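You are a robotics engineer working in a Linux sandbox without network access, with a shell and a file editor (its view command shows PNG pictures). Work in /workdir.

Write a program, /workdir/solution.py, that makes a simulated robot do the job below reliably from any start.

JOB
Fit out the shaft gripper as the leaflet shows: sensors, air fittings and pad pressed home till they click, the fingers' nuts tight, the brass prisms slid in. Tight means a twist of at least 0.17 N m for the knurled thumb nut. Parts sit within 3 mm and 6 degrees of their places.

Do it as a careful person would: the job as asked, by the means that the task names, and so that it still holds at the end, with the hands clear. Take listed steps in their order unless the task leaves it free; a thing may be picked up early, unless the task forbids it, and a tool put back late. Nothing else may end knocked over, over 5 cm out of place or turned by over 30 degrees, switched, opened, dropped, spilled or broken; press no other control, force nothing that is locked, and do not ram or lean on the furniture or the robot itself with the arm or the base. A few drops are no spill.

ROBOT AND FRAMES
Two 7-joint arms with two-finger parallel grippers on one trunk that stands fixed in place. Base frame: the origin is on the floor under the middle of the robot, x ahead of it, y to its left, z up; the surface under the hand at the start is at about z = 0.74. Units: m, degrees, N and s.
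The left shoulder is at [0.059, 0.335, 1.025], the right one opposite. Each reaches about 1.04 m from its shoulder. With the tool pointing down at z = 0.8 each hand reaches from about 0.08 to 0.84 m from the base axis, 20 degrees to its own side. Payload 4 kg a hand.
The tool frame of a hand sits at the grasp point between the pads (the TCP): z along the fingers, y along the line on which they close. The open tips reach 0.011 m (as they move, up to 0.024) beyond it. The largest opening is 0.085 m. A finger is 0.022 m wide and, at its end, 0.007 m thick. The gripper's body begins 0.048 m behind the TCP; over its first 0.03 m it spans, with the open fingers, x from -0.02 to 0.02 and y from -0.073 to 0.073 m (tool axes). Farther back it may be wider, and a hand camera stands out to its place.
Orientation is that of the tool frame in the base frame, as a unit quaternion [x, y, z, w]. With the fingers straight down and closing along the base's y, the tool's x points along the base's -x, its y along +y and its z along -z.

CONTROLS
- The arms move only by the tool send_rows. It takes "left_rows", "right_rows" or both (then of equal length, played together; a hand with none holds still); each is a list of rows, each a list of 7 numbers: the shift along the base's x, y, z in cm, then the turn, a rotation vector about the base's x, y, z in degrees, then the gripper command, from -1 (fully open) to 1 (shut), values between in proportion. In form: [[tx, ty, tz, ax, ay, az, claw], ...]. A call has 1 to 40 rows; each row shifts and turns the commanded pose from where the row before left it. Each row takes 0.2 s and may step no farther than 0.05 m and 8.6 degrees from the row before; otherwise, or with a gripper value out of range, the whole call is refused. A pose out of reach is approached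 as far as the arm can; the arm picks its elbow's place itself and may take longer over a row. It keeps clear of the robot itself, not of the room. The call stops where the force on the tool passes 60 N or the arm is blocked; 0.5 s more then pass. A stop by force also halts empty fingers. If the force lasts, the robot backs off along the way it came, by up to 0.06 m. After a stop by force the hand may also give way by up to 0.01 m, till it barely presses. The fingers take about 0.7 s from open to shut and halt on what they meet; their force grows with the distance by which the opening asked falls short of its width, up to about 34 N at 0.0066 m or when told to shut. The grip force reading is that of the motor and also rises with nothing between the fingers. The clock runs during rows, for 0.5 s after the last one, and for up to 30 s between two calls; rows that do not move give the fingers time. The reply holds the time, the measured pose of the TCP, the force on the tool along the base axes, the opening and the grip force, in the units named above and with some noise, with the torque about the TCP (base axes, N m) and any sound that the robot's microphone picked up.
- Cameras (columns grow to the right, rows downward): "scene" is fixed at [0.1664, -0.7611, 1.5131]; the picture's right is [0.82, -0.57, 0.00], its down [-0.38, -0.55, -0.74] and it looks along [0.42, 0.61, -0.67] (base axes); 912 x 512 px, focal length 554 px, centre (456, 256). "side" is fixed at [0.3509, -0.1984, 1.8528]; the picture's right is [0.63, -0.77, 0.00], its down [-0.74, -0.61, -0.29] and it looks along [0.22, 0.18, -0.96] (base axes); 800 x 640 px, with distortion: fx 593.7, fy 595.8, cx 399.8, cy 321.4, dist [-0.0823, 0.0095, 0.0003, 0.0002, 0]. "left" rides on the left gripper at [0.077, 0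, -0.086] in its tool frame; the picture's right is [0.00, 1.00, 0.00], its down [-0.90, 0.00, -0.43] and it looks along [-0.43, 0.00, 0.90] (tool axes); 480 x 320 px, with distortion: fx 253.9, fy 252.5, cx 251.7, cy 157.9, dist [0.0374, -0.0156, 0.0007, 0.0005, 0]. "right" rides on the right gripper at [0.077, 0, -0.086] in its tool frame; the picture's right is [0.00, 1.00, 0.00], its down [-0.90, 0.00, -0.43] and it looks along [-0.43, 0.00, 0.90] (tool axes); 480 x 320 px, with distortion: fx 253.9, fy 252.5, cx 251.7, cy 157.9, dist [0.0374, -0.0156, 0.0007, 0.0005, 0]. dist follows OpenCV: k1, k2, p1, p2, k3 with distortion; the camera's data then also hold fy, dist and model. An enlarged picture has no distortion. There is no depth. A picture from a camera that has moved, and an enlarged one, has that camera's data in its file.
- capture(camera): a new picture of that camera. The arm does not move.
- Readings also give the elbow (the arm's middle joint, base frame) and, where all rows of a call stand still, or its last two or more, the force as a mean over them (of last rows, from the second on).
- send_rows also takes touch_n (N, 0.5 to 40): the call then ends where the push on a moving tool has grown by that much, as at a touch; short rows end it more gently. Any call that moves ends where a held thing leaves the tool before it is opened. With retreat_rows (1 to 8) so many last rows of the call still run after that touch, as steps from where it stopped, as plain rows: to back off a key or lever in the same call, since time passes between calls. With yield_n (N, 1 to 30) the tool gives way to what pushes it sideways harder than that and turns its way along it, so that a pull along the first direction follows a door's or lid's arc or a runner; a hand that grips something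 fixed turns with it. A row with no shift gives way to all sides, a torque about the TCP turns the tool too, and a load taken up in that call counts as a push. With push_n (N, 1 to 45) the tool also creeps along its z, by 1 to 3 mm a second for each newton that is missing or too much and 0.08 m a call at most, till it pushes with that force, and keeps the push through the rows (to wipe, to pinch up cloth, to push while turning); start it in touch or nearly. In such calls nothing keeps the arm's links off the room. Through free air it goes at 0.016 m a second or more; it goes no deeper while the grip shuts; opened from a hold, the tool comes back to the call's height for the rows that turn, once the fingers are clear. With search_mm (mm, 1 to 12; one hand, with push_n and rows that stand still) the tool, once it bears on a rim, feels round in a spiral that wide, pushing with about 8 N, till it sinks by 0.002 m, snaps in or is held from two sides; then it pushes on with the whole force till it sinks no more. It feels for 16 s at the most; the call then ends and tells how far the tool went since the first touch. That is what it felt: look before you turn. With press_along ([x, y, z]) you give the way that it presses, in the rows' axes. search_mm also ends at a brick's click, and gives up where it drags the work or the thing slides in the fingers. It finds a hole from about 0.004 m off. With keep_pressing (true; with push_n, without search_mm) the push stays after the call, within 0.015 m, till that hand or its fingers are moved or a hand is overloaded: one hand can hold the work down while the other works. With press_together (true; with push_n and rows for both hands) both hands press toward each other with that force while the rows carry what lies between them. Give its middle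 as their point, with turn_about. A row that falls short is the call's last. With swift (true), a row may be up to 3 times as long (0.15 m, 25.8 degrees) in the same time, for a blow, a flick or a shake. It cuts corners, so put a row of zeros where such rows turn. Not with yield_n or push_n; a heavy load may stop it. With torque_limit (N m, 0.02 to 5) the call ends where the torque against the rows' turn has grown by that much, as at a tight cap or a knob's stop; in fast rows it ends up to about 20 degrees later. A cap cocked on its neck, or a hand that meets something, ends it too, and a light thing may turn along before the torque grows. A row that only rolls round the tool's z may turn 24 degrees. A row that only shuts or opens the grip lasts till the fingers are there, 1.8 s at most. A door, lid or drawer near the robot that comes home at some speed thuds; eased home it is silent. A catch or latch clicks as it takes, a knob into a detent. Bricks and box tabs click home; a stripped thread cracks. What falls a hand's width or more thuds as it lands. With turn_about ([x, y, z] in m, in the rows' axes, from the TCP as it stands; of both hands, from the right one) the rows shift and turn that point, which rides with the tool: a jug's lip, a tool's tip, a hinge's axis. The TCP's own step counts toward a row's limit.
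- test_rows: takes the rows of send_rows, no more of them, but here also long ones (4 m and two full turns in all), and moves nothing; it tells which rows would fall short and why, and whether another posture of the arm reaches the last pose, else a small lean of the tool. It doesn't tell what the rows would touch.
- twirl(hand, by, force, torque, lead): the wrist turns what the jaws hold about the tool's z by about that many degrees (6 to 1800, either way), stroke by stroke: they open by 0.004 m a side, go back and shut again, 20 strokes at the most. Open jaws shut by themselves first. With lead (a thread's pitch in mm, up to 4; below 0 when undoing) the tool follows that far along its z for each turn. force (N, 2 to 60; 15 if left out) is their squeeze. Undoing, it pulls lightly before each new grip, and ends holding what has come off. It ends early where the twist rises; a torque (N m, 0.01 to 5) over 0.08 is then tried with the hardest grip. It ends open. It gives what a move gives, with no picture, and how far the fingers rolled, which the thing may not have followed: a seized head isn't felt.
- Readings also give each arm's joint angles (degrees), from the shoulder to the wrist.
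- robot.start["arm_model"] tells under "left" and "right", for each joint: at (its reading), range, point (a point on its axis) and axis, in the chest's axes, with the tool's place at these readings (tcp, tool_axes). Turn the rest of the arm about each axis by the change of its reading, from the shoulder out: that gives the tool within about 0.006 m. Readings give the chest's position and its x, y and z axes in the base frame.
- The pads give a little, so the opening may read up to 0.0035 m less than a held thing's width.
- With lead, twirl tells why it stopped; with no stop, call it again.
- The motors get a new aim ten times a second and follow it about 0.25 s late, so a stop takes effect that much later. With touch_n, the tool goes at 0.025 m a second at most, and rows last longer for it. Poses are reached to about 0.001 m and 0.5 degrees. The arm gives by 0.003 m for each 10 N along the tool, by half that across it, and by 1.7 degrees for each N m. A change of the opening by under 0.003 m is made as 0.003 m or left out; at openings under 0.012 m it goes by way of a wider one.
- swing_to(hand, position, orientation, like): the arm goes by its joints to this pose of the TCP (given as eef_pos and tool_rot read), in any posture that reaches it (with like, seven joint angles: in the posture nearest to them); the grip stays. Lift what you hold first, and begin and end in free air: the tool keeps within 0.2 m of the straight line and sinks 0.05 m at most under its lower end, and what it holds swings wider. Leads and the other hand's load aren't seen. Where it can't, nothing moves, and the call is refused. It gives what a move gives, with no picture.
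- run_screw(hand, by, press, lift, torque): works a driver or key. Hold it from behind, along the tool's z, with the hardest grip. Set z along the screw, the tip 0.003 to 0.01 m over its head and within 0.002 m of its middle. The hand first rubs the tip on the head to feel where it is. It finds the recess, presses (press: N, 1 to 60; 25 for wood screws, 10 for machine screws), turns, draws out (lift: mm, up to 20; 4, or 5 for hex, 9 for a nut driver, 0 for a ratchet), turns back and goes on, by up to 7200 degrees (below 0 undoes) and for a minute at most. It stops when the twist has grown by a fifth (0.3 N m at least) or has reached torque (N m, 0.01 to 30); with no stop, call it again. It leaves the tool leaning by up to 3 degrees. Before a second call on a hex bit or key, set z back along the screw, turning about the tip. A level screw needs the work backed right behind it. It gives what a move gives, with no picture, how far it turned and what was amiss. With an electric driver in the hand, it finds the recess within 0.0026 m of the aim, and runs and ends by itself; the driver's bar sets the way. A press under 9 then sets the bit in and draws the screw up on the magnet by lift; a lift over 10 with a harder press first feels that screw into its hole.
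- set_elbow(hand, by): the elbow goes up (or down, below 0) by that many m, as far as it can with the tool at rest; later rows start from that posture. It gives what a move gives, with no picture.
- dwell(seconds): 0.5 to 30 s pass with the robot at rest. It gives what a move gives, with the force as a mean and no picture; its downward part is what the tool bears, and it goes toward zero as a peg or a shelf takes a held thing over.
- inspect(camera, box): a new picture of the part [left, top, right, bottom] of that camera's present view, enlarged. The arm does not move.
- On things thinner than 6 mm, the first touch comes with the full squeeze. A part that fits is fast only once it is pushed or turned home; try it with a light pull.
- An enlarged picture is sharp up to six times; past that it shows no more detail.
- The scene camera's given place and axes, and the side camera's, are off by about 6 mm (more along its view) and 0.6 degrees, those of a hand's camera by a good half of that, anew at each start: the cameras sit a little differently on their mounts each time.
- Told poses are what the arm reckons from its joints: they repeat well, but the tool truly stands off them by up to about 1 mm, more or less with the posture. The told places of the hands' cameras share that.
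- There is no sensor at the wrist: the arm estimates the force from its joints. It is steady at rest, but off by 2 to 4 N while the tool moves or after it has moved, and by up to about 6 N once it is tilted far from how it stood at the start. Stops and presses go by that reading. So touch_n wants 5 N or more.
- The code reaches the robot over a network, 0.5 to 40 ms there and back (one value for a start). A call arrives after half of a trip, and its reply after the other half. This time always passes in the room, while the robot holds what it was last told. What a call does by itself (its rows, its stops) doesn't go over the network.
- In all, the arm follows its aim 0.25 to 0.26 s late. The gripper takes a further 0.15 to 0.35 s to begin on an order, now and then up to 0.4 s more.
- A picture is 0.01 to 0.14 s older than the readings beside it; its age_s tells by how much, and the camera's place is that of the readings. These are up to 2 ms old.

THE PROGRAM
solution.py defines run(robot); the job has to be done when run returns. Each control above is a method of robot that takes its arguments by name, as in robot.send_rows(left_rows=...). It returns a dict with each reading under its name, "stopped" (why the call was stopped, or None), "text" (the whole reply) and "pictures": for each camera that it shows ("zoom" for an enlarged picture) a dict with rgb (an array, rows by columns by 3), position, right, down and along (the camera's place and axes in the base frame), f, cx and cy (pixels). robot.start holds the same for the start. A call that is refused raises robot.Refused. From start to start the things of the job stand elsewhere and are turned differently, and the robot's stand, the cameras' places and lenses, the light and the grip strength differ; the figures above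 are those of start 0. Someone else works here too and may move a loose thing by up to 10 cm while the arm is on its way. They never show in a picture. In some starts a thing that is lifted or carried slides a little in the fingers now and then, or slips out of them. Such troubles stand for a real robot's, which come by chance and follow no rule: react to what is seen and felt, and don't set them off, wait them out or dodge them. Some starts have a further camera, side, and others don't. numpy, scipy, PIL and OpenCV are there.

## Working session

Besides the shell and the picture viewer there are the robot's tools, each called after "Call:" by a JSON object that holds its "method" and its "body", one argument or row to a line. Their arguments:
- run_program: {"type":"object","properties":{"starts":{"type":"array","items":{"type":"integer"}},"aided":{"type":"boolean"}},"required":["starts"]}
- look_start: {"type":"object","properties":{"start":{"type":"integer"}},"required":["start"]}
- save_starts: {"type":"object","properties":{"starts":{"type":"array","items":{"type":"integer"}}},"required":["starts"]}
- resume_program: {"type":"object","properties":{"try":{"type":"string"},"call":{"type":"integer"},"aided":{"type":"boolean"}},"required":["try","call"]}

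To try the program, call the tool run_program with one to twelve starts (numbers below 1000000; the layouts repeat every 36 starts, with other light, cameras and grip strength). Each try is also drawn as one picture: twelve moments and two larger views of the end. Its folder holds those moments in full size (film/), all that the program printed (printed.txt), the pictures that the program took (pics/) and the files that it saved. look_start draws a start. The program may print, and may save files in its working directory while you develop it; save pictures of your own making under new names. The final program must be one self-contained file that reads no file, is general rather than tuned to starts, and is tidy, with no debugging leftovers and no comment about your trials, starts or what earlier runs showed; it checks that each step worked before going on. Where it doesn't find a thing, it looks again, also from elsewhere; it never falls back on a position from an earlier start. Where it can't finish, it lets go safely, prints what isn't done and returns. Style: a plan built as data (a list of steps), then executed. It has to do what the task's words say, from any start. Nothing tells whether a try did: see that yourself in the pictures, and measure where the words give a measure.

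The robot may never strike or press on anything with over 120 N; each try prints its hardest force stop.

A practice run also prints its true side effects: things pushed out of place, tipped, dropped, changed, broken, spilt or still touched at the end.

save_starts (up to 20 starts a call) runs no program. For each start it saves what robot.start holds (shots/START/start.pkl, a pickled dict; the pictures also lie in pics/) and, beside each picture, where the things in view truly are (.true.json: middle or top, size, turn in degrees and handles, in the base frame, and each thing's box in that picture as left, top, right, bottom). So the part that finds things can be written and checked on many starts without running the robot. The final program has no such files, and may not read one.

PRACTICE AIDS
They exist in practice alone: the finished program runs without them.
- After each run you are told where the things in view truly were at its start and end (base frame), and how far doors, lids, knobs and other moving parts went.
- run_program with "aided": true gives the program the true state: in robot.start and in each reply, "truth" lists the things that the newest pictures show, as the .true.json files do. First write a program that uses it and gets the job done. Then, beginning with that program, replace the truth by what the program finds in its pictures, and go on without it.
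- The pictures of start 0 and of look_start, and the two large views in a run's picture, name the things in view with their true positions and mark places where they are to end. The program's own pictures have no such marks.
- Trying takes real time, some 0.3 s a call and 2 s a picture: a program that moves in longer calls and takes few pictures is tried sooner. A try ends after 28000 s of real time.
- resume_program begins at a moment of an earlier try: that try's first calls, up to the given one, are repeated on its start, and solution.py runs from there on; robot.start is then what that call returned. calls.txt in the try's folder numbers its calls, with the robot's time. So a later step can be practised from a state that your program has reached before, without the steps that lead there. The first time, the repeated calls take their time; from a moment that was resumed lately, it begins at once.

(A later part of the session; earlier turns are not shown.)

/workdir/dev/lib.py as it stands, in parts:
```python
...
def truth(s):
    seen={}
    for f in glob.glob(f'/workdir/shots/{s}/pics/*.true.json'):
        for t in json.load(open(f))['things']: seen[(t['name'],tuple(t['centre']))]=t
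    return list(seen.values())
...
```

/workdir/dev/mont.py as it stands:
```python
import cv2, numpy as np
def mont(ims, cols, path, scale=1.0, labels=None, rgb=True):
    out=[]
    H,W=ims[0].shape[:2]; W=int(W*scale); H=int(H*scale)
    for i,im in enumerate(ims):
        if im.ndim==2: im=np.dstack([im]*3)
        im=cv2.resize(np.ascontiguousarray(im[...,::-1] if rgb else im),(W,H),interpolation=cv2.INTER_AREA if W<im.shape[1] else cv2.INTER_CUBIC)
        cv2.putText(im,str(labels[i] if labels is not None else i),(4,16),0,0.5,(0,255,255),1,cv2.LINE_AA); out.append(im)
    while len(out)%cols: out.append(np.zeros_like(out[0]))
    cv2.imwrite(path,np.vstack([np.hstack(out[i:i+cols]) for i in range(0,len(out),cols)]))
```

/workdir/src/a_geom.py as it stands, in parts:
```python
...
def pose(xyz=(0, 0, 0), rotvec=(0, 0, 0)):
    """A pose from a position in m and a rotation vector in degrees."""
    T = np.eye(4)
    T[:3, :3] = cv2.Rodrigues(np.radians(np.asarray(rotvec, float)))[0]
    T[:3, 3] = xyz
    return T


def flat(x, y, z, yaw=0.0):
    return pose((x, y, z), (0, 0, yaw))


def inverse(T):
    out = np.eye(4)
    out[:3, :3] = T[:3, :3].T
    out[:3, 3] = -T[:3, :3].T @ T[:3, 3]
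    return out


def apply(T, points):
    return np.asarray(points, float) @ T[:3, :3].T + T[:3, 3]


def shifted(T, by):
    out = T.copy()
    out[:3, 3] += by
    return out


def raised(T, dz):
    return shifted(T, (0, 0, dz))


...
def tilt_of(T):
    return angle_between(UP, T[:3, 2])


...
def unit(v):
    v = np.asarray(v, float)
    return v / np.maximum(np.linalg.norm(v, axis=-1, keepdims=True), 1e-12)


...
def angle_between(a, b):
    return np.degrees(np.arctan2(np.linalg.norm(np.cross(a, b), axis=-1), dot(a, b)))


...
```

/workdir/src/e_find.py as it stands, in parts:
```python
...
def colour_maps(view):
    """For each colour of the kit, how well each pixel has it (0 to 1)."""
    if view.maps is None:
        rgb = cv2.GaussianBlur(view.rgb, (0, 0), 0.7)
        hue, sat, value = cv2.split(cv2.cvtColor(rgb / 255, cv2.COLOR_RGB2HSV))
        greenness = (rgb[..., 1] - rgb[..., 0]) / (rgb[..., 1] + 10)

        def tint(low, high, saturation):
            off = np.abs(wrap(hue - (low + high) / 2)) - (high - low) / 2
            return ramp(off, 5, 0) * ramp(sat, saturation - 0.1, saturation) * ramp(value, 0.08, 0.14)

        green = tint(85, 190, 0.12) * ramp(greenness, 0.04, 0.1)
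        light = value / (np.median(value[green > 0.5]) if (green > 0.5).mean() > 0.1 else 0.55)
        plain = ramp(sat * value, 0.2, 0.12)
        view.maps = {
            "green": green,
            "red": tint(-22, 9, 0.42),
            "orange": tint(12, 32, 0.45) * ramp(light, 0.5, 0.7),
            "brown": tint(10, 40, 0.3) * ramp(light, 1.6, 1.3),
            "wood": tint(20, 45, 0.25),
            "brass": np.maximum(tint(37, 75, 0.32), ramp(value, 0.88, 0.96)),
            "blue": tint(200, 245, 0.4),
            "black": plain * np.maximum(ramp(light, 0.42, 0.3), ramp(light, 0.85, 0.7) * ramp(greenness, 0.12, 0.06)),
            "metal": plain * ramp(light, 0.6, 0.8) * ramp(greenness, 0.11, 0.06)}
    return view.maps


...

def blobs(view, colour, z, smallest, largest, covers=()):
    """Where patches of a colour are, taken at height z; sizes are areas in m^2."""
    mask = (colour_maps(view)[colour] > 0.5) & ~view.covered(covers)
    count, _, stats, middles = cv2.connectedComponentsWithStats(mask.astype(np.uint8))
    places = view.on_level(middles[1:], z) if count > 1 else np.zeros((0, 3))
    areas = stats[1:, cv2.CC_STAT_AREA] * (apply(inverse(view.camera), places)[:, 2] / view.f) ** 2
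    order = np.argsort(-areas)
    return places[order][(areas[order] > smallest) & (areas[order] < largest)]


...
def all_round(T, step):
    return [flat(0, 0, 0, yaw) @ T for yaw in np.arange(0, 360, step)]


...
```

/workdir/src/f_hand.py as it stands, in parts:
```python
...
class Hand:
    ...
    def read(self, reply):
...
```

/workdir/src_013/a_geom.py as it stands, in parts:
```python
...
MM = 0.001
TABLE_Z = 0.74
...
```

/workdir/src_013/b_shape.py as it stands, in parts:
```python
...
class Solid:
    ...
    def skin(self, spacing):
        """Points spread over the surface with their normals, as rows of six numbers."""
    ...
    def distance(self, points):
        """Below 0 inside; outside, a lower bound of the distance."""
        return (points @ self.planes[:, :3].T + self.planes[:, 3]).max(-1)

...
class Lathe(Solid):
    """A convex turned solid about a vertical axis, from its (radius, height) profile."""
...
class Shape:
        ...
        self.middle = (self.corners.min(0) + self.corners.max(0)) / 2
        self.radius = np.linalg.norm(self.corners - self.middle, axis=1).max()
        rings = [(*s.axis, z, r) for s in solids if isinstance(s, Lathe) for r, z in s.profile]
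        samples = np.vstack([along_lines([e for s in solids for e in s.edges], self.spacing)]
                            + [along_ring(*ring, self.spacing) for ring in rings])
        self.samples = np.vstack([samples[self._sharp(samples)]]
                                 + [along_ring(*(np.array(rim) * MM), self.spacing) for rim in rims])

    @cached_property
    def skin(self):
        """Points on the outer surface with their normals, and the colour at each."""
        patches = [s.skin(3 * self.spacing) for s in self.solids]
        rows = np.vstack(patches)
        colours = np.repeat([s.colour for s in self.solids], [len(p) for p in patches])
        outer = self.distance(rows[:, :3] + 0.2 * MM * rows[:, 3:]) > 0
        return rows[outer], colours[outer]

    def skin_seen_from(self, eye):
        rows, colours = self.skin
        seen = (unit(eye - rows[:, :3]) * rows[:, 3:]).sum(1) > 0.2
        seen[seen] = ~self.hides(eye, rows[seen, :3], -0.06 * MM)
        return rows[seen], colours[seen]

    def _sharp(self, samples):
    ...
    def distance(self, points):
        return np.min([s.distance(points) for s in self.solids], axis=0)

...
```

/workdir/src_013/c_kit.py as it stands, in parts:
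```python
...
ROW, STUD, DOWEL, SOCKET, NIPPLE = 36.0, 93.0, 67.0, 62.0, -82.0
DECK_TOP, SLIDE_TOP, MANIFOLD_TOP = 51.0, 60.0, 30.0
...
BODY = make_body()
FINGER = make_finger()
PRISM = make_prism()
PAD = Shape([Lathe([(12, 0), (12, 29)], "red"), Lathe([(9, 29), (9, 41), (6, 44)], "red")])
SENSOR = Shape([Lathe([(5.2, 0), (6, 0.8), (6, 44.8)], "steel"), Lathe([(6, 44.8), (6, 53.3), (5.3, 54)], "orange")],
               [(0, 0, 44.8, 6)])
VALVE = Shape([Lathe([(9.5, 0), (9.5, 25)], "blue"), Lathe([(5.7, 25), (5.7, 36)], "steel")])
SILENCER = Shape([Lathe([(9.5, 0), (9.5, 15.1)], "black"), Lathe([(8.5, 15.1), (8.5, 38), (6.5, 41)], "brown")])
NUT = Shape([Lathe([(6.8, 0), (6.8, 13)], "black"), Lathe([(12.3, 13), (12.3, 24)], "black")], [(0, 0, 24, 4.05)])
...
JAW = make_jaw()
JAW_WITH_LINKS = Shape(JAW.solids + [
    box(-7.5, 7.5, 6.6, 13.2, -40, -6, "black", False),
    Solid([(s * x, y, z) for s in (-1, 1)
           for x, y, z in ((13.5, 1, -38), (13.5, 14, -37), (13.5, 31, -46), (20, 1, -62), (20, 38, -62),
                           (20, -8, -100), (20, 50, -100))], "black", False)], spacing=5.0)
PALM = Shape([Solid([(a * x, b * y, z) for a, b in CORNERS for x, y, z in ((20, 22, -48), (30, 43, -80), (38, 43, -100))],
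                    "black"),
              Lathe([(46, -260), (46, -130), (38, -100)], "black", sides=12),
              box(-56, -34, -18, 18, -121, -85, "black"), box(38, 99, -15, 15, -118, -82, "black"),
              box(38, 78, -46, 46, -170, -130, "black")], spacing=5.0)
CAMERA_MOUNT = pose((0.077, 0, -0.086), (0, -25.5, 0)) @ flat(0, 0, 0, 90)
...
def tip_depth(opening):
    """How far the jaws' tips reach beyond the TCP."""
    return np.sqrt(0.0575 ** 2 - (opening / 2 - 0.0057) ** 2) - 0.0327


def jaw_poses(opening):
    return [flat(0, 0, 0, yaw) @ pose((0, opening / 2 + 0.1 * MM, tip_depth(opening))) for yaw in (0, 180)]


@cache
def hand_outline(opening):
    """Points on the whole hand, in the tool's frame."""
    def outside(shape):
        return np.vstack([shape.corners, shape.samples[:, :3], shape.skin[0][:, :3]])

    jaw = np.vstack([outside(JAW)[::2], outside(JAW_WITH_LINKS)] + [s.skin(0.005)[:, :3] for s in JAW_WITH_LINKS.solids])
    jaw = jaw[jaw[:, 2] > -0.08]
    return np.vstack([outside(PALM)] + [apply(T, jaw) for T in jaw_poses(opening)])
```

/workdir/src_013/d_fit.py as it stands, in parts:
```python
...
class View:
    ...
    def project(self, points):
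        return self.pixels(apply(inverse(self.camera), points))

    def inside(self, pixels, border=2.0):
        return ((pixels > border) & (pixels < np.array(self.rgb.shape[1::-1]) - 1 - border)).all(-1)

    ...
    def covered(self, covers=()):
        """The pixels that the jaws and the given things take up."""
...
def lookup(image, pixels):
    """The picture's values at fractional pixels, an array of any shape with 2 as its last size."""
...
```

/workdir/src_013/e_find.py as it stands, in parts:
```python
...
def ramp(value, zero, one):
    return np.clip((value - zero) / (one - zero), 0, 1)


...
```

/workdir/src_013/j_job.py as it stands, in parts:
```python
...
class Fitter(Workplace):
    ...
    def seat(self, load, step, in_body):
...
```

View /workdir/v/a.png

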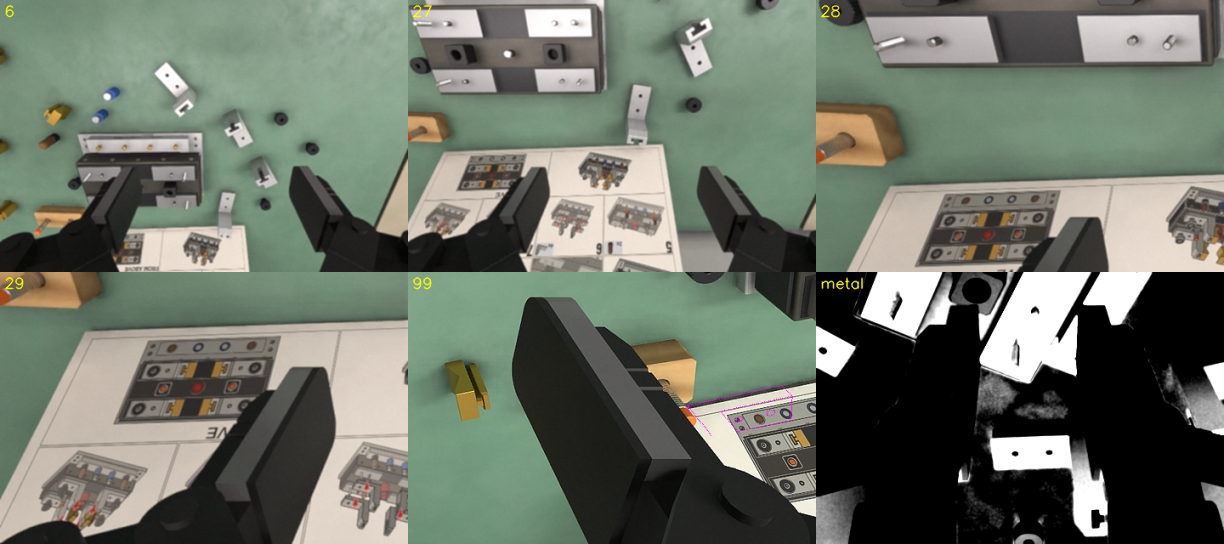

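```bash
cd /workdir && cat > src/g_plan.py <<'E'


# ---------------------------------------------------------------- the plan

@dataclass(frozen=True)
class Grip:
    """A way to hold a part, in mm and degrees."""
    at: tuple           # the part's point between the pads
    width: float
    beyond: float       # how far the tips reach past that point
    yaw: float = 0.0
    cost: float = 0.0
    short: float = 0.0  # how far above its seat the part has to be let go
    aside: float = 0.0  # how far off the pads' middle it is; such grips serve to take up a part that has fallen


@dataclass(frozen=True, eq=False)
class Kind:
    name: str
    shape: Shape
    colour: str
    patch: float        # the least area of that colour that it shows, m^2
    alike: tuple        # the turns that leave it as it was
    falls: tuple        # the sides on which it can lie
    lead_in: float      # how far above its seat it meets its pin, socket or slot, mm
    grips: tuple

    @property
    def round(self):
        return self.alike is ROUND


@dataclass(frozen=True, eq=False)
class Step:
    action: str         # "press", "set", "screw" or "slide"
    kind: Kind
    place: str
    seat: np.ndarray    # the part's pose in the body's frame

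    def __str__(self):
        return f"{self.action} a {self.kind.name} {self.place}"


ROUND = tuple(all_round(np.eye(4), 15))
EITHER_END_UP = (np.eye(4), pose((0, 0, 36 * MM), (180, 0, 0)))

PADS = Kind("pad", PAD, "red", 1e-4, ROUND, ((1, 0, 0),), 13.5,
            (Grip((0, 0, 15), 24, 9), Grip((0, 0, 21), 24, 8, cost=5), Grip((0, 0, 17), 24, 6, cost=8, aside=3)))
SENSORS = Kind("sensor", SENSOR, "orange", 4e-5, ROUND, ((1, 0, 0),), 18,
               (Grip((0, 0, 39), 12, 14), Grip((0, 0, 43), 12, 9, cost=5), Grip((0, 0, 32), 12, 3.5, cost=12, aside=7)))
VALVES = Kind("throttle valve", VALVE, "blue", 6e-5, ROUND, ((1, 0, 0),), 12,
              (Grip((0, 0, 14), 19, 9), Grip((0, 0, 18), 19, 7, cost=5), Grip((0, 0, 14), 19, 5, cost=10, aside=5)))
SILENCERS = Kind("silencer", SILENCER, "brown", 1e-4, ROUND, ((1, 0, 0.04),), 12,
                 (Grip((0, 0, 28), 17, 10), Grip((0, 0, 30), 17, 8, cost=3), Grip((0, 0, 27), 17, 5, cost=10, aside=5)))
FINGERS = Kind("finger", FINGER, "metal", 2e-4, (np.eye(4),), ((0, 1, 0), (0, -1, 0), (1, 0, 0), (-0.684, 0, 0.729)), 22,
               (Grip((29, 0, 56), 29.6, 12), Grip((28.8, 0, 54), 20, 10, yaw=90),
                Grip((27, 0, 46), 29.6, 6, cost=8, aside=4), Grip((28.8, 0, 50), 20, 8, yaw=90, cost=8, aside=2),
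                Grip((27, 0, 12), 29.6, 9, cost=8, aside=1)))
NUTS = Kind("thumb nut", NUT, "black", 2e-4, ROUND, ((1, 0, 0), (0.92, 0, -0.39), (0, 0, 1)), 10,
            (Grip((0, 0, 20), 24.6, 4), Grip((0, 0, 18), 24.6, 5, cost=8, aside=3),
             Grip((0, 0, 6), 13.6, 4, cost=15, aside=6)))
PRISMS = Kind("prism", PRISM, "brass", 2.5e-4, EITHER_END_UP, ((0, 1, 0), (1, 0, 0), (-1, 0, 0), (-0.5, 0.87, 0)), 36,
              (Grip((10.5, 0, 28), 29.6, 9), Grip((0, 0, 31.5), 24.5, 5, yaw=90, cost=12, short=10),
               Grip((2, 0, 22), 29.6, 6, cost=6, aside=3), Grip((0, 0, 30), 24.5, 8, yaw=90, cost=10, aside=2)))


def on_body(x, y, z, yaw=0.0):
    return flat(x * MM, y * MM, z * MM, yaw)


SIDES = {"left": 1, "right": -1}
SLIDES = {f"{row} {side}": on_body(x, y * 71.0, SLIDE_TOP, -90 * y)
          for row, x in (("back", ROW), ("front", -ROW)) for side, y in SIDES.items()}
NUT_ON_FINGER, PRISM_IN_FINGER = on_body(-22, 0, 12.1), on_body(41.4, 0, 36.2)

PLAN = [
    Step("press", PADS, "onto the middle pin", on_body(0, 0, 52.5)),
    *(Step("press", SENSORS, f"into the {side} socket", on_body(0, y * SOCKET, 56.5)) for side, y in SIDES.items()),
    *(Step("press", VALVES, f"onto the inner {side} nipple", on_body(NIPPLE, y * 25, MANIFOLD_TOP))
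      for side, y in SIDES.items()),
    *(Step("press", SILENCERS, f"onto the outer {side} nipple", on_body(NIPPLE, y * 75, MANIFOLD_TOP))
      for side, y in SIDES.items()),
    *(Step("set", FINGERS, f"on the {name} slide", slide) for name, slide in SLIDES.items()),
    *(Step("screw", NUTS, f"onto the {name} stud", slide @ NUT_ON_FINGER) for name, slide in SLIDES.items()),
    *(Step("slide", PRISMS, f"into the {name} finger", slide @ PRISM_IN_FINGER) for name, slide in SLIDES.items()),
]
E
cat > src/h_bench.py <<'E'


# ---------------------------------------------------------------- what stands on the bench, and the room round it

@dataclass(eq=False)
class Thing:
    kind: Kind
    pose: np.ndarray
    score: float = 1.0

    @property
    def middle(self):
        return apply(self.pose, self.kind.shape.middle)

    @property
    def on_bench(self):
        return apply(self.pose, self.kind.shape.corners)[:, 2].min() < TABLE_Z + 0.01


@cache
def rests_of(kind):
    """The poses in which a part rests on the bench with its middle over the origin: upright, then fallen."""
    rests = []
    for down in (-UP, *kind.falls):
        T = pose(rotvec=unit(np.cross(UP, down) + (0, 1e-9, 0)) * angle_between(-UP, np.array(down)))
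        lowest = apply(T, kind.shape.corners)[:, 2].min()
        rests.append(shifted(T, (*-apply(T, kind.shape.middle)[:2], TABLE_Z - lowest)))
    return rests


MAP_FROM, MAP_SIZE, COARSE = np.array([0.1, -0.8]), (1100, 1600), 4
MARGINS = (1, 3, 6, 12)
CRAMPED = (25.0, 8.0, 2.0, 0.0)


@cache
def coarse_grid():
    cells = np.stack(np.meshgrid(*[np.arange(COARSE / 2, n, COARSE) for n in MAP_SIZE], indexing="ij"), axis=-1)
    return np.dstack([MAP_FROM + cells * MM, np.full(cells.shape[:2], TABLE_Z)])


def bare_and_foreign(overviews, known):
    """Which cells of the bench were seen bare, and how high whatever else stands there is taken to be.

    overviews lists pictures with their maps of green.
    """
    grid = coarse_grid()
    bare, other = np.zeros((2, *grid.shape[:2]), bool)
    for view, green_map in overviews:
        pixels = view.project(grid)
        seen = view.inside(pixels) & (lookup(np.float32(view.covered(known)), pixels) < 0.01)
        green = lookup(green_map, pixels) > 0.4
        bare |= seen & green
        other |= seen & ~green
    foreign = cv2.morphologyEx(np.uint8(other & ~bare), cv2.MORPH_OPEN, np.ones((3, 3)))
    return bare, np.minimum(0.033 + 1.8 * depth_inside(foreign) * COARSE * MM, 0.28) * foreign


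class Room:
    """The heights of things over the bench, cell by cell of 1 mm, also widened by each of the MARGINS."""

    def __init__(self, foreign, things):
        self.heights = grown = cv2.resize(np.float32(foreign), None, fx=COARSE, fy=COARSE, interpolation=cv2.INTER_NEAREST)
        for shape, T in things:
            for solid in shape.solids:
                self._add(solid, T)
        self.widened = []
        for margin in range(1, MARGINS[-1] + 1):
            grown = cv2.dilate(grown, cv2.getStructuringElement(cv2.MORPH_CROSS if margin % 2 else cv2.MORPH_RECT, (3, 3)))
            if margin in MARGINS:
                self.widened.append(grown)

    def _add(self, solid, T):
        cells = self._cells(apply(T, solid.corners))
        (i0, j0), (i1, j1) = cells.min(0), cells.max(0) + 1
        floor = np.dstack([MAP_FROM + np.mgrid[i0:i1, j0:j1].transpose(1, 2, 0) * MM, np.full((i1 - i0, j1 - j0), TABLE_Z)])
        slope = solid.planes[:, :3] @ T[2, :3]
        slope[np.abs(slope) < 1e-6] = 1e-6
        rise = (0.3 * MM - apply(inverse(T), floor) @ solid.planes[:, :3].T - solid.planes[:, 3]) / slope
        top, bottom = rise[..., slope > 0].min(-1), rise[..., slope < 0].max(-1)
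        self.heights[i0:i1, j0:j1] = np.maximum(self.heights[i0:i1, j0:j1], np.where(top > bottom, top, 0))

    @staticmethod
    def _cells(points):
        return np.clip(np.round((points[:, :2] - MAP_FROM) / MM).astype(int), 0, np.array(MAP_SIZE) - 1)

    def _depth(self, heights, points, margin):
        below = heights[tuple(self._cells(points).T)]
        return float((TABLE_Z + below + np.where(below > 0, min(margin, 3), 1) * MM - points[:, 2]).max())

    def blocks(self, points):
        return self._depth(self.heights, points, 0) > 0

    def lift_needed(self, points):
        return self._depth(self.widened[-1], points, MARGINS[-1])

    def cost(self, points):
        """Nothing where the points are well clear, more the tighter it is, infinite where they would touch."""
        cost = np.inf
        for heights, margin, cramped in zip(self.widened, MARGINS, CRAMPED):
            if self._depth(heights, points, margin) > 0:
                break
            cost = cramped
        return cost


# ---------------------------------------------------------------- choosing a hand and a grasp

PICK_GAP, RELEASE_GAP = 0.010, 0.006
LOOK_HEIGHT = 0.05


@dataclass(eq=False)
class Grasp:
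    tool: np.ndarray    # in the part's frame
    grip: Grip

    @property
    def width(self):
        return self.grip.width * MM

    def outline(self, gap):
        """Points on the hand both shut on the part and opened by a gap."""
        return np.vstack([palm_outline(), jaws_outline(self.width), jaws_outline(self.width + gap)])


@cache
def grasps_of(kind, for_seating):
    """Each grip of a kind, with the hand pitched to any angle about the line on which the jaws close."""
    grasps = []
    for grip in kind.grips:
        if not (for_seating and grip.aside):
            near = hand_outline((grip.width + 3) * MM)
            near = near[near[:, 2] > -0.07]
            for aside, flip, pitch in itertools.product({grip.aside, -grip.aside}, (0, 180), range(-180, 180, 5)):
                tool = (on_body(*grip.at, grip.yaw + flip) @ pose(rotvec=(0, 180 + pitch, 0))
                        @ pose((aside * MM, 0, grip.beyond * MM - tip_depth(grip.width * MM))))
                if kind.shape.distance(apply(tool, near)).min() > 0:
                    grasps.append(Grasp(tool, grip))
    return grasps


@dataclass
class Transfer:
    cost: float
    hand: Hand = None
    thing: Thing = None
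    grasp: Grasp = None
    start: np.ndarray = None
    goal: np.ndarray = None
    to_seat: bool = False


def cheapest(costs, extra, limit):
    """The index with the least costs[i] + extra(i) under a limit, and that sum; extra is asked as seldom as can be."""
    best = None
    for i in np.argsort(costs):
        if costs[i] >= limit:
            break
        cost = costs[i] + extra(i)
        if cost < limit:
            best, limit = i, cost
    return best, np.inf if best is None else limit


def plan_transfer(hands, thing, goals, room, onward=None, best=Transfer(np.inf)):
    """The easiest way to take a thing and put it at one of the goals, or the best so far if none is easier.

    The goals are seats, unless onward tells for each what it would cost to go on from there.
    """
    to_seat = onward is None
    grasps = grasps_of(thing.kind, to_seat)
    tools = np.array([g.tool for g in grasps])[:, None]
    starts, goals = thing.pose @ np.array(thing.kind.alike), np.array(goals)
    picks, puts = starts @ tools, goals @ tools
    for hand in hands:
        pick_effort = hand.effort(picks, 0.02)
        put_effort = (1.5 * hand.effort(puts, (thing.kind.lead_in + 6) * MM) if to_seat
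                      else 0.5 * hand.effort(puts, 0.02) + onward)
        least = pick_effort.min(1) + put_effort.min(1) + [g.grip.cost for g in grasps]
        for g in np.argsort(least):
            if least[g] >= best.cost:
                break
            grasp, limit = grasps[g], best.cost - grasps[g].grip.cost

            def at_pick(i):
                eye = (raised(picks[g, i], LOOK_HEIGHT) @ CAMERA_MOUNT)[:3, 3]
                return (room.cost(apply(picks[g, i], grasp.outline(PICK_GAP)))
                        + 12 * room.blocks(np.linspace(thing.middle, eye, 40)[3:]))

            def at_put(i):
                return room.cost(apply(raised(puts[g, i], to_seat * grasp.let_go), grasp.outline(RELEASE_GAP)))

            j, put = cheapest(put_effort[g], at_put, limit - pick_effort[g].min())
            i, pick = cheapest(pick_effort[g], at_pick, limit - put if j is not None else -1)
            if i is not None:
                best = Transfer(grasp.grip.cost + pick + put, hand, thing, grasp, starts[i], goals[j], to_seat)
    return best


def plan_strokes(hands, seat, room):
    """The hand and its tool poses, in turning order, for the longest easy stroke that runs a nut down."""
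    nuts = seat @ np.array(ROUND[::-1])
    best = (-np.inf, None, None)
    for grasp in sorted(grasps_of(NUTS, True), key=lambda g: g.tool[2, 2]):
        lean, tools = 180 - tilt_of(grasp.tool), nuts @ grasp.tool
        for hand in hands if lean < 45 and len(ROUND) / 2 - lean / 4 > best[0] else ():
            effort = hand.effort(tools, 0.012) - 0.25 * lean
            able = [e < 12 and room.cost(apply(T, grasp.outline(RELEASE_GAP))) < np.inf for e, T in zip(effort, tools)]
            twice = itertools.groupby(range(-len(able), len(able)), able.__getitem__)
            run = max((list(indices) for fine, indices in twice if fine), key=len, default=[])[:len(able) - 4]
            merit = min(len(run), len(ROUND) / 2) - lean / 4 - effort[run].mean() / 4 if len(run) > 2 else -np.inf
            if merit > best[0]:
                best = (merit, hand, tools[run])
    return best[1:]
E
python - <<'E'
p='/workdir/src/h_bench.py'; s=open(p).read()
s=s.replace('''    def outline(self, gap):''','''    @cached_property
    def let_go(self):
        """How far above its seat the part is when the jaws have to open."""
        if not self.grip.stays_above:
            return 0.0
        return (self.grip.stays_above + 3.5) * MM - apply(self.tool, jaws_outline(self.width))[:, 2].min()

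    def outline(self, gap):''')
open(p,'w').write(s)
p='/workdir/src/g_plan.py'; s=open(p).read()
s=s.replace('''    at: tuple           # the part's point between the pads
    width: float
    beyond: float       # how far the tips reach past that point
    yaw: float = 0.0
    cost: float = 0.0
    short: float = 0.0  # how far above its seat the part has to be let go
    aside: float = 0.0  # how far off the pads' middle it is; such grips serve to take up a part that has fallen
''','''    at: tuple                   # the part's point between the pads
    width: float
    beyond: float               # how far the tips reach past that point
    yaw: float = 0.0
    cost: float = 0.0
    stays_above: float = 0.0    # the height over the seat below which the jaws have no room
    aside: float = 0.0          # how far off the pads' middle the point is; such grips take up fallen parts
''').replace("short=10","stays_above=36")
open(p,'w').write(s)
p='/workdir/src/c_kit.py'; s=open(p).read()
s=s[:s.index("@cache\ndef hand_outline")]+'''def outside(shape):
    return np.vstack([shape.corners, shape.samples[:, :3], shape.skin[0][:, :3]])


@cache
def palm_outline():
    return outside(PALM)


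@cache
def jaws_outline(opening):
    jaw = np.vstack([outside(JAW)[::2], outside(JAW_WITH_LINKS)] + [s.skin(0.005)[:, :3] for s in JAW_WITH_LINKS.solids])
    return np.vstack([apply(T, jaw[jaw[:, 2] > -0.08]) for T in jaw_poses(opening)])


def hand_outline(opening):
    """Points on the whole hand, in the tool's frame."""
    return np.vstack([palm_outline(), jaws_outline(round(opening, 3))])
'''
s=s.replace("Lathe([(46, -260), (46, -130)","Lathe([(46, -340), (46, -130)")
open(p,'w').write(s)
p='/workdir/src/e_find.py'; s=open(p).read()
s=s.replace('''def blobs(view, colour, z, smallest, largest, covers=()):
    """Where patches of a colour are, taken at height z; sizes are areas in m^2."""
    mask = (colour_maps(view)[colour] > 0.5) & ~view.covered(covers)
''','''def depth_inside(mask):
    return cv2.distanceTransform(np.uint8(mask), cv2.DIST_L2, 5)


def unexplained(view, known, widest):
    """The pixels that belong neither to the jaws, nor to known things, nor to something over widest pixels across."""
    wide = depth_inside((colour_maps(view)["green"] < 0.4) & ~(view.covered(known) ^ view.covered())) > widest / 2
    return ~view.covered(known) & (depth_inside(~wide) > widest / 2 + 2)


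def blobs(view, colour, z, smallest, largest, within):
    """Where patches of a colour are, taken at height z; sizes are areas in m^2."""
    mask = (colour_maps(view)[colour] > 0.5) & within
''').replace('''tint(12, 32, 0.45) * ramp(light, 0.5, 0.7)''','''tint(10, 32, 0.45)''')
open(p,'w').write(s)
E
cd dev; cat > t_plan.py <<'E'
from lib import *
Bs=pickle.load(open('bodies.pkl','rb'))
class R:
    start=pickle.load(open('../shots/0/start.pkl','rb'))
    capture=lambda camera:R.start
H=[Hand(R,n) for n in('left','right')]
KN={'finger':FINGERS,'nut':NUTS,'insert':PRISMS,'sensor':SENSORS,'valve':VALVES,'silencer':SILENCERS}
t0=time.time(); print(len(hand_outline(.03)),[(len(grasps_of(k,True)),len(grasps_of(k,False))) for k in KN.values()],round(time.time()-t0,1))
for s in map(int,sys.argv[1:]):
    t0=time.time()
    B=flat(*Bs[s][:2,3],.74); loose=[Thing(KN[t['name'].split()[-1]],flat(*t['centre'][:2],.748 if 'sensor' in t['name'] else .74,t['yaw'])) for t in truth(s)]
    g=coarse_grid()-B[:3,3]; f=np.uint8(((g[...,0]>.17)&(abs(g[...,1]+.04)<.21))|(g[...,0]>.39)|((g[...,1]<-.51)&(abs(g[...,0])<.1)))
    foreign=np.minimum(.033+1.8*cv2.distanceTransform(f,cv2.DIST_L2,5)*.004,.28)*f
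    fixed=[(BODY,B)]; out=[]
    for st in PLAN:
        best=Transfer(np.inf); goals=[B@st.seat@a for a in st.kind.alike]
        c=[t for t in loose if t.kind is st.kind]
        for th in c:
            best=plan_transfer(H,th,goals,Room(foreign,fixed+[(t.kind.shape,t.pose) for t in loose if t is not th]),None,best)
        room=Room(foreign,fixed); easy=Transfer(np.inf)
        for y in(0,90,180,270): easy=plan_transfer(H,Thing(st.kind,flat(.42,0,.74,y)),goals,room,None,easy)
        d=lambda p:f'{p.hand.name[0]}{p.cost:.0f}/{180-tilt_of(p.grasp.tool):.0f}'+'*'*(p.grasp.let_go>0) if p.hand else '--'
        o=(d(best) if c else '')+(f'[{d(easy)}]' if best.cost>easy.cost+12 or not easy.hand else '')
        if st.kind is NUTS:
            h,arc=plan_strokes(H,B@st.seat,room); o+=f'~{h.name[0]}{15*(len(arc)-1)}/{180-tilt_of(arc[0]):.0f}' if h else '~NONE'
        if (best.cost if c else easy.cost)>15 or st.kind is NUTS: out.append(st.kind.name.split()[-1][:3]+':'+o)
        if c: loose.remove(best.thing or c[0])
        fixed.append((st.kind.shape,B@st.seat))
    print(s,round(time.time()-t0),' '.join(out))
E
(python t_plan.py 0 3 7 13 > o1.txt &  python t_plan.py 1 34 16 25 > o2.txt; wait); cat o1.txt o2.txt
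```

```text
Traceback (most recent call last):
  File "/workdir/dev/t_plan.py", line 1, in <module>
    from lib import *
  File "/workdir/dev/lib.py", line 24, in <module>
    KN={k.name:k for k in KINDS}
                          ^^^^^
NameError: name 'KINDS' is not defined
Traceback (most recent call last):
  File "/workdir/dev/t_plan.py", line 1, in <module>
    from lib import *
  File "/workdir/dev/lib.py", line 24, in <module>
    KN={k.name:k for k in KINDS}
                          ^^^^^
NameError: name 'KINDS' is not defined
```

```bash
cd /workdir/dev; echo 'KINDS = (FINGERS, PRISMS, PADS, VALVES, SILENCERS, NUTS, SENSORS)' >> ../src/g_plan.py
(python t_plan.py 0 3 7 13 > o1.txt &  python t_plan.py 1 34 16 25 > o2.txt; wait); cat o1.txt o2.txt
```

```text
2534 [(213, 879), (144, 528), (288, 864), (288, 576), (288, 576), (288, 576)] 3.7
2534 [(213, 879), (144, 528), (288, 864), (288, 576), (288, 576), (288, 576)] 3.3Traceback (most recent call last):
  File "/workdir/dev/t_plan.py", line 23, in <module>
    o=(d(best) if c else '')+(f'[{d(easy)}]' if best.cost>easy.cost+12 or not easy.hand else '')
                                  ~^^^^^^
  File "/workdir/dev/t_plan.py", line 22, in <lambda>
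    d=lambda p:f'{p.hand.name[0]}{p.cost:.0f}/{180-tilt_of(p.grasp.tool):.0f}'+'*'*(p.grasp.let_go>0) if p.hand else '--'
                                                                               ~~~^^~~~~~~~~~~~~~~~~~
TypeError: can't multiply sequence by non-int of type 'numpy.bool'
Traceback (most recent call last):
  File "/workdir/dev/t_plan.py", line 23, in <module>
    o=(d(best) if c else '')+(f'[{d(easy)}]' if best.cost>easy.cost+12 or not easy.hand else '')
       ~^^^^^^
  File "/workdir/dev/t_plan.py", line 22, in <lambda>
    d=lambda p:f'{p.hand.name[0]}{p.cost:.0f}/{180-tilt_of(p.grasp.tool):.0f}'+'*'*(p.grasp.let_go>0) if p.hand else '--'
                                                                               ~~~^^~~~~~~~~~~~~~~~~~
TypeError: can't multiply sequence by non-int of type 'numpy.bool'
```

```bash
cd /workdir/dev; sed -i "s/'\*'\*(p.grasp.let_go>0)/'*'*int(p.grasp.let_go>0)/" t_plan.py
(python t_plan.py 0 3 7 13 > o1.txt &  python t_plan.py 1 34 16 25 > o2.txt; wait); cat o1.txt o2.txt
```

```text
2534 [(213, 879), (144, 528), (288, 864), (288, 576), (288, 576), (288, 576)] 3.6
0 5 sil:r27/15[r1/0] nut:r3/0~r270/0 nut:r11/15~r270/0 nut:l1/0~r270/0 nut:l12/15~r270/0
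3 4 fin:--[l1/0] nut:l6/5~l90/5 nut:l19/15~r45/20 nut:l5/5~l270/0 nut:l23/30[l5/5]~l270/0 pri:l19/10* pri:l24/15* pri:r30/25*[l13/0*] pri:r27/20*[l13/0*]
7 4 fin:--[r1/0] nut:l1/0~l270/0 nut:r11/15~r270/0 nut:l1/0~l285/0 nut:l6/5~r285/0 pri:l32/30*[l20/10*] pri:r20/10* pri:r22/5* pri:--[r13/0*]
13 3 nut:l2/0~l270/0 nut:l15/15~r285/0 nut:l7/10~l285/0 nut:l27/35[r1/0]~r270/0 pri:l16/5* pri:r20/10* pri:r17/5* pri:l19/0*
2534 [(213, 879), (144, 528), (288, 864), (288, 576), (288, 576), (288, 576)] 4.1
1 5 nut:l2/0~l270/0 nut:l1/0~l270/0 nut:l1/0~l270/0 nut:l1/0~l270/0 pri:l28/0[l13/0*] pri:l16/5* pri:r21/10* pri:l28/0[l13/0*]
34 4 sen:r15/20[l1/0] nut:l7/5~l75/10 nut:r12/15~r45/15 nut:l1/0~l270/0 nut:l9/10~r270/0 pri:l23/15* pri:l24/15* pri:r27/20*[l13/0*] pri:r21/10*
16 3 fin:l17/20[r1/0] nut:l1/0~l270/0 nut:r13/15~r270/0 nut:l1/0~l285/0 nut:l4/5~r285/0 pri:r24/15* pri:r19/10* pri:r18/5*
25 4 fin:l17/5[l1/0] nut:l2/0~l270/0 nut:r5/5~r255/0 nut:l1/0~l270/0 nut:--[r1/0]~r285/0 pri:l20/10* pri:r21/10* pri:r28/0[r13/0*]
```

```bash
cd /workdir && python - <<'E'
p='/workdir/src/h_bench.py'; s=open(p).read()
s=s.replace('''    def outline(self, gap):
        """Points on the hand both shut on the part and opened by a gap."""
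        return np.vstack([palm_outline(), jaws_outline(self.width), jaws_outline(self.width + gap)])
''','''    def cramping(self, room, tool, gap):
        """How tight it is at a tool pose for the hand, which opens by a gap there."""
        if room.blocks(apply(tool, jaws_outline(self.width))):
            return np.inf
        return room.cost(apply(tool, hand_outline(self.width + gap)))
''')
s=s.replace('''                return (room.cost(apply(picks[g, i], grasp.outline(PICK_GAP)))
                        + 12 * room.blocks(np.linspace(thing.middle, eye, 40)[3:]))
''','''                return grasp.cramping(room, picks[g, i], PICK_GAP) + 12 * room.blocks(np.linspace(thing.middle, eye, 40)[3:])
''')
s=s.replace("room.cost(apply(raised(puts[g, i], to_seat * grasp.let_go), grasp.outline(RELEASE_GAP)))","grasp.cramping(room, raised(puts[g, i], to_seat * grasp.let_go), RELEASE_GAP)")
s=s.replace("room.cost(apply(T, grasp.outline(RELEASE_GAP))) < np.inf","grasp.cramping(room, T, RELEASE_GAP) < CRAMPED[0]")
open(p,'w').write(s)
p='/workdir/src/g_plan.py'; s=open(p).read()
s=s.replace('''(Grip((0, 0, 20), 24.6, 4), Grip((0, 0, 18), 24.6, 5, cost=8, aside=3),
             Grip((0, 0, 6), 13.6, 4, cost=15, aside=6)))''','''(Grip((0, 0, 18.5), 24.6, 7), Grip((0, 0, 20), 24.6, 4, cost=5),
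             Grip((0, 0, 18), 24.6, 5, cost=8, aside=3), Grip((0, 0, 6), 13.6, 4, cost=15, aside=6)))''').replace("cost=12, stays_above","cost=28, stays_above")
open(p,'w').write(s)
E
cd dev; (python t_plan.py 0 3 7 13 > o1.txt &  python t_plan.py 1 34 16 25 > o2.txt; wait); cat o1.txt o2.txt
```

```text
2534 [(213, 879), (288, 672), (288, 864), (288, 576), (288, 576), (288, 576)] 4.4
0 6 sil:r27/15[r1/0] nut:r4/0~r120/5 nut:r12/15~r120/5 nut:l1/0~r150/10 nut:l13/15~r120/5
3 4 fin:--[l1/0] nut:l6/5~l75/10 nut:l20/20~r45/20 nut:l3/0~l120/5 nut:l24/30[l6/0]~l90/0 pri:l35/10* pri:l40/15* pri:r46/25*[l11/0] pri:l26/15[l10/0]
7 4 fin:--[r1/0] nut:l2/0~l90/0 nut:r11/15~r90/0 nut:l2/0~l120/5 nut:l7/5~r120/5 pri:r44/25 pri:l28/20 pri:r36/10*[r10/0]
13 5 nut:l2/0~l120/5 nut:l15/15~r90/0 nut:l8/10~l120/5 nut:l27/35[r2/0]~r150/10 pri:l32/5* pri:r36/10*[l24/20]
2534 [(213, 879), (288, 672), (288, 864), (288, 576), (288, 576), (288, 576)] 4.3
1 6 nut:l2/0~l120/5 nut:l2/0~l120/5 nut:l2/0~l120/5 nut:l2/0~l150/10 pri:r18/10
34 3 sen:r15/20[l1/0] nut:l7/5~l60/10 nut:r12/15~r45/15 nut:l2/0~l120/5 nut:l8/10~r90/0 pri:l39/15* pri:l40/15* pri:r27/25[l10/0] pri:r37/10*[l14/5]
16 4 fin:l17/20[r1/0] nut:l2/0~l120/5 nut:r15/15~r90/0 nut:l2/0~l120/5 nut:l5/5~r120/5 pri:r28/25 pri:l24/20
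25 5 fin:l17/5[l1/0] nut:l2/0~l90/0 nut:r5/5~r90/0 nut:l2/0~l120/5 nut:--[r2/0]~r150/10 pri:l36/10* pri:r37/10*
```

```bash
cd /workdir/dev; python - <<'E'
from lib import *
for g in grasps_of(NUTS,True):
    if 180-tilt_of(g.tool)<1 and g.tool[0,0]>0:
        for y in range(0,181,30):
            P=apply(NUT_ON_FINGER@flat(0,0,0,y)@g.tool,hand_outline(.031)); d=FINGER.distance(P); i=d.argmin()
            print(g.grip.beyond,y,round(d[i]*1000,1),P[i]*1000,hand_outline(.031)[i]*1000)
E
```

```text
7 0 12.0 [-29.6   -16.425  24.061] [-7.6   16.425 23.959]
7 30 11.3 [ 12.077 -26.118  72.416] [ 16.452  39.657 -24.396]
7 60 -1.1 [ 25.107 -11.609  70.061] [ 13.5    46.6   -22.041]
7 90 -0.6 [ 24.6   -13.5    70.061] [-13.5    46.6   -22.041]
7 120 -1.1 [25.107 11.609 70.061] [-13.5    46.6   -22.041]
7 150 10.8 [ 9.75  25.061 68.058] [-14.966  37.579 -20.038]
7 180 12.0 [-14.4    16.425  24.061] [-7.6   16.425 23.959]
4 0 16.5 [-29.6   -16.425  28.561] [-7.6   16.425 23.959]
4 30 13.6 [  6.544 -23.553  68.245] [ 12.944  34.669 -15.725]
4 60 2.6 [ 25.107 -11.609  74.561] [ 13.5    46.6   -22.041]
4 90 2.3 [24.102 -0.213 74.298] [ -0.213  46.102 -21.778]
4 120 2.6 [25.107 11.609 74.561] [-13.5    46.6   -22.041]
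4 150 13.2 [ 9.75  25.061 72.558] [-14.966  37.579 -20.038]
4 180 16.5 [-14.4    16.425  28.561] [-7.6   16.425 23.959]
```

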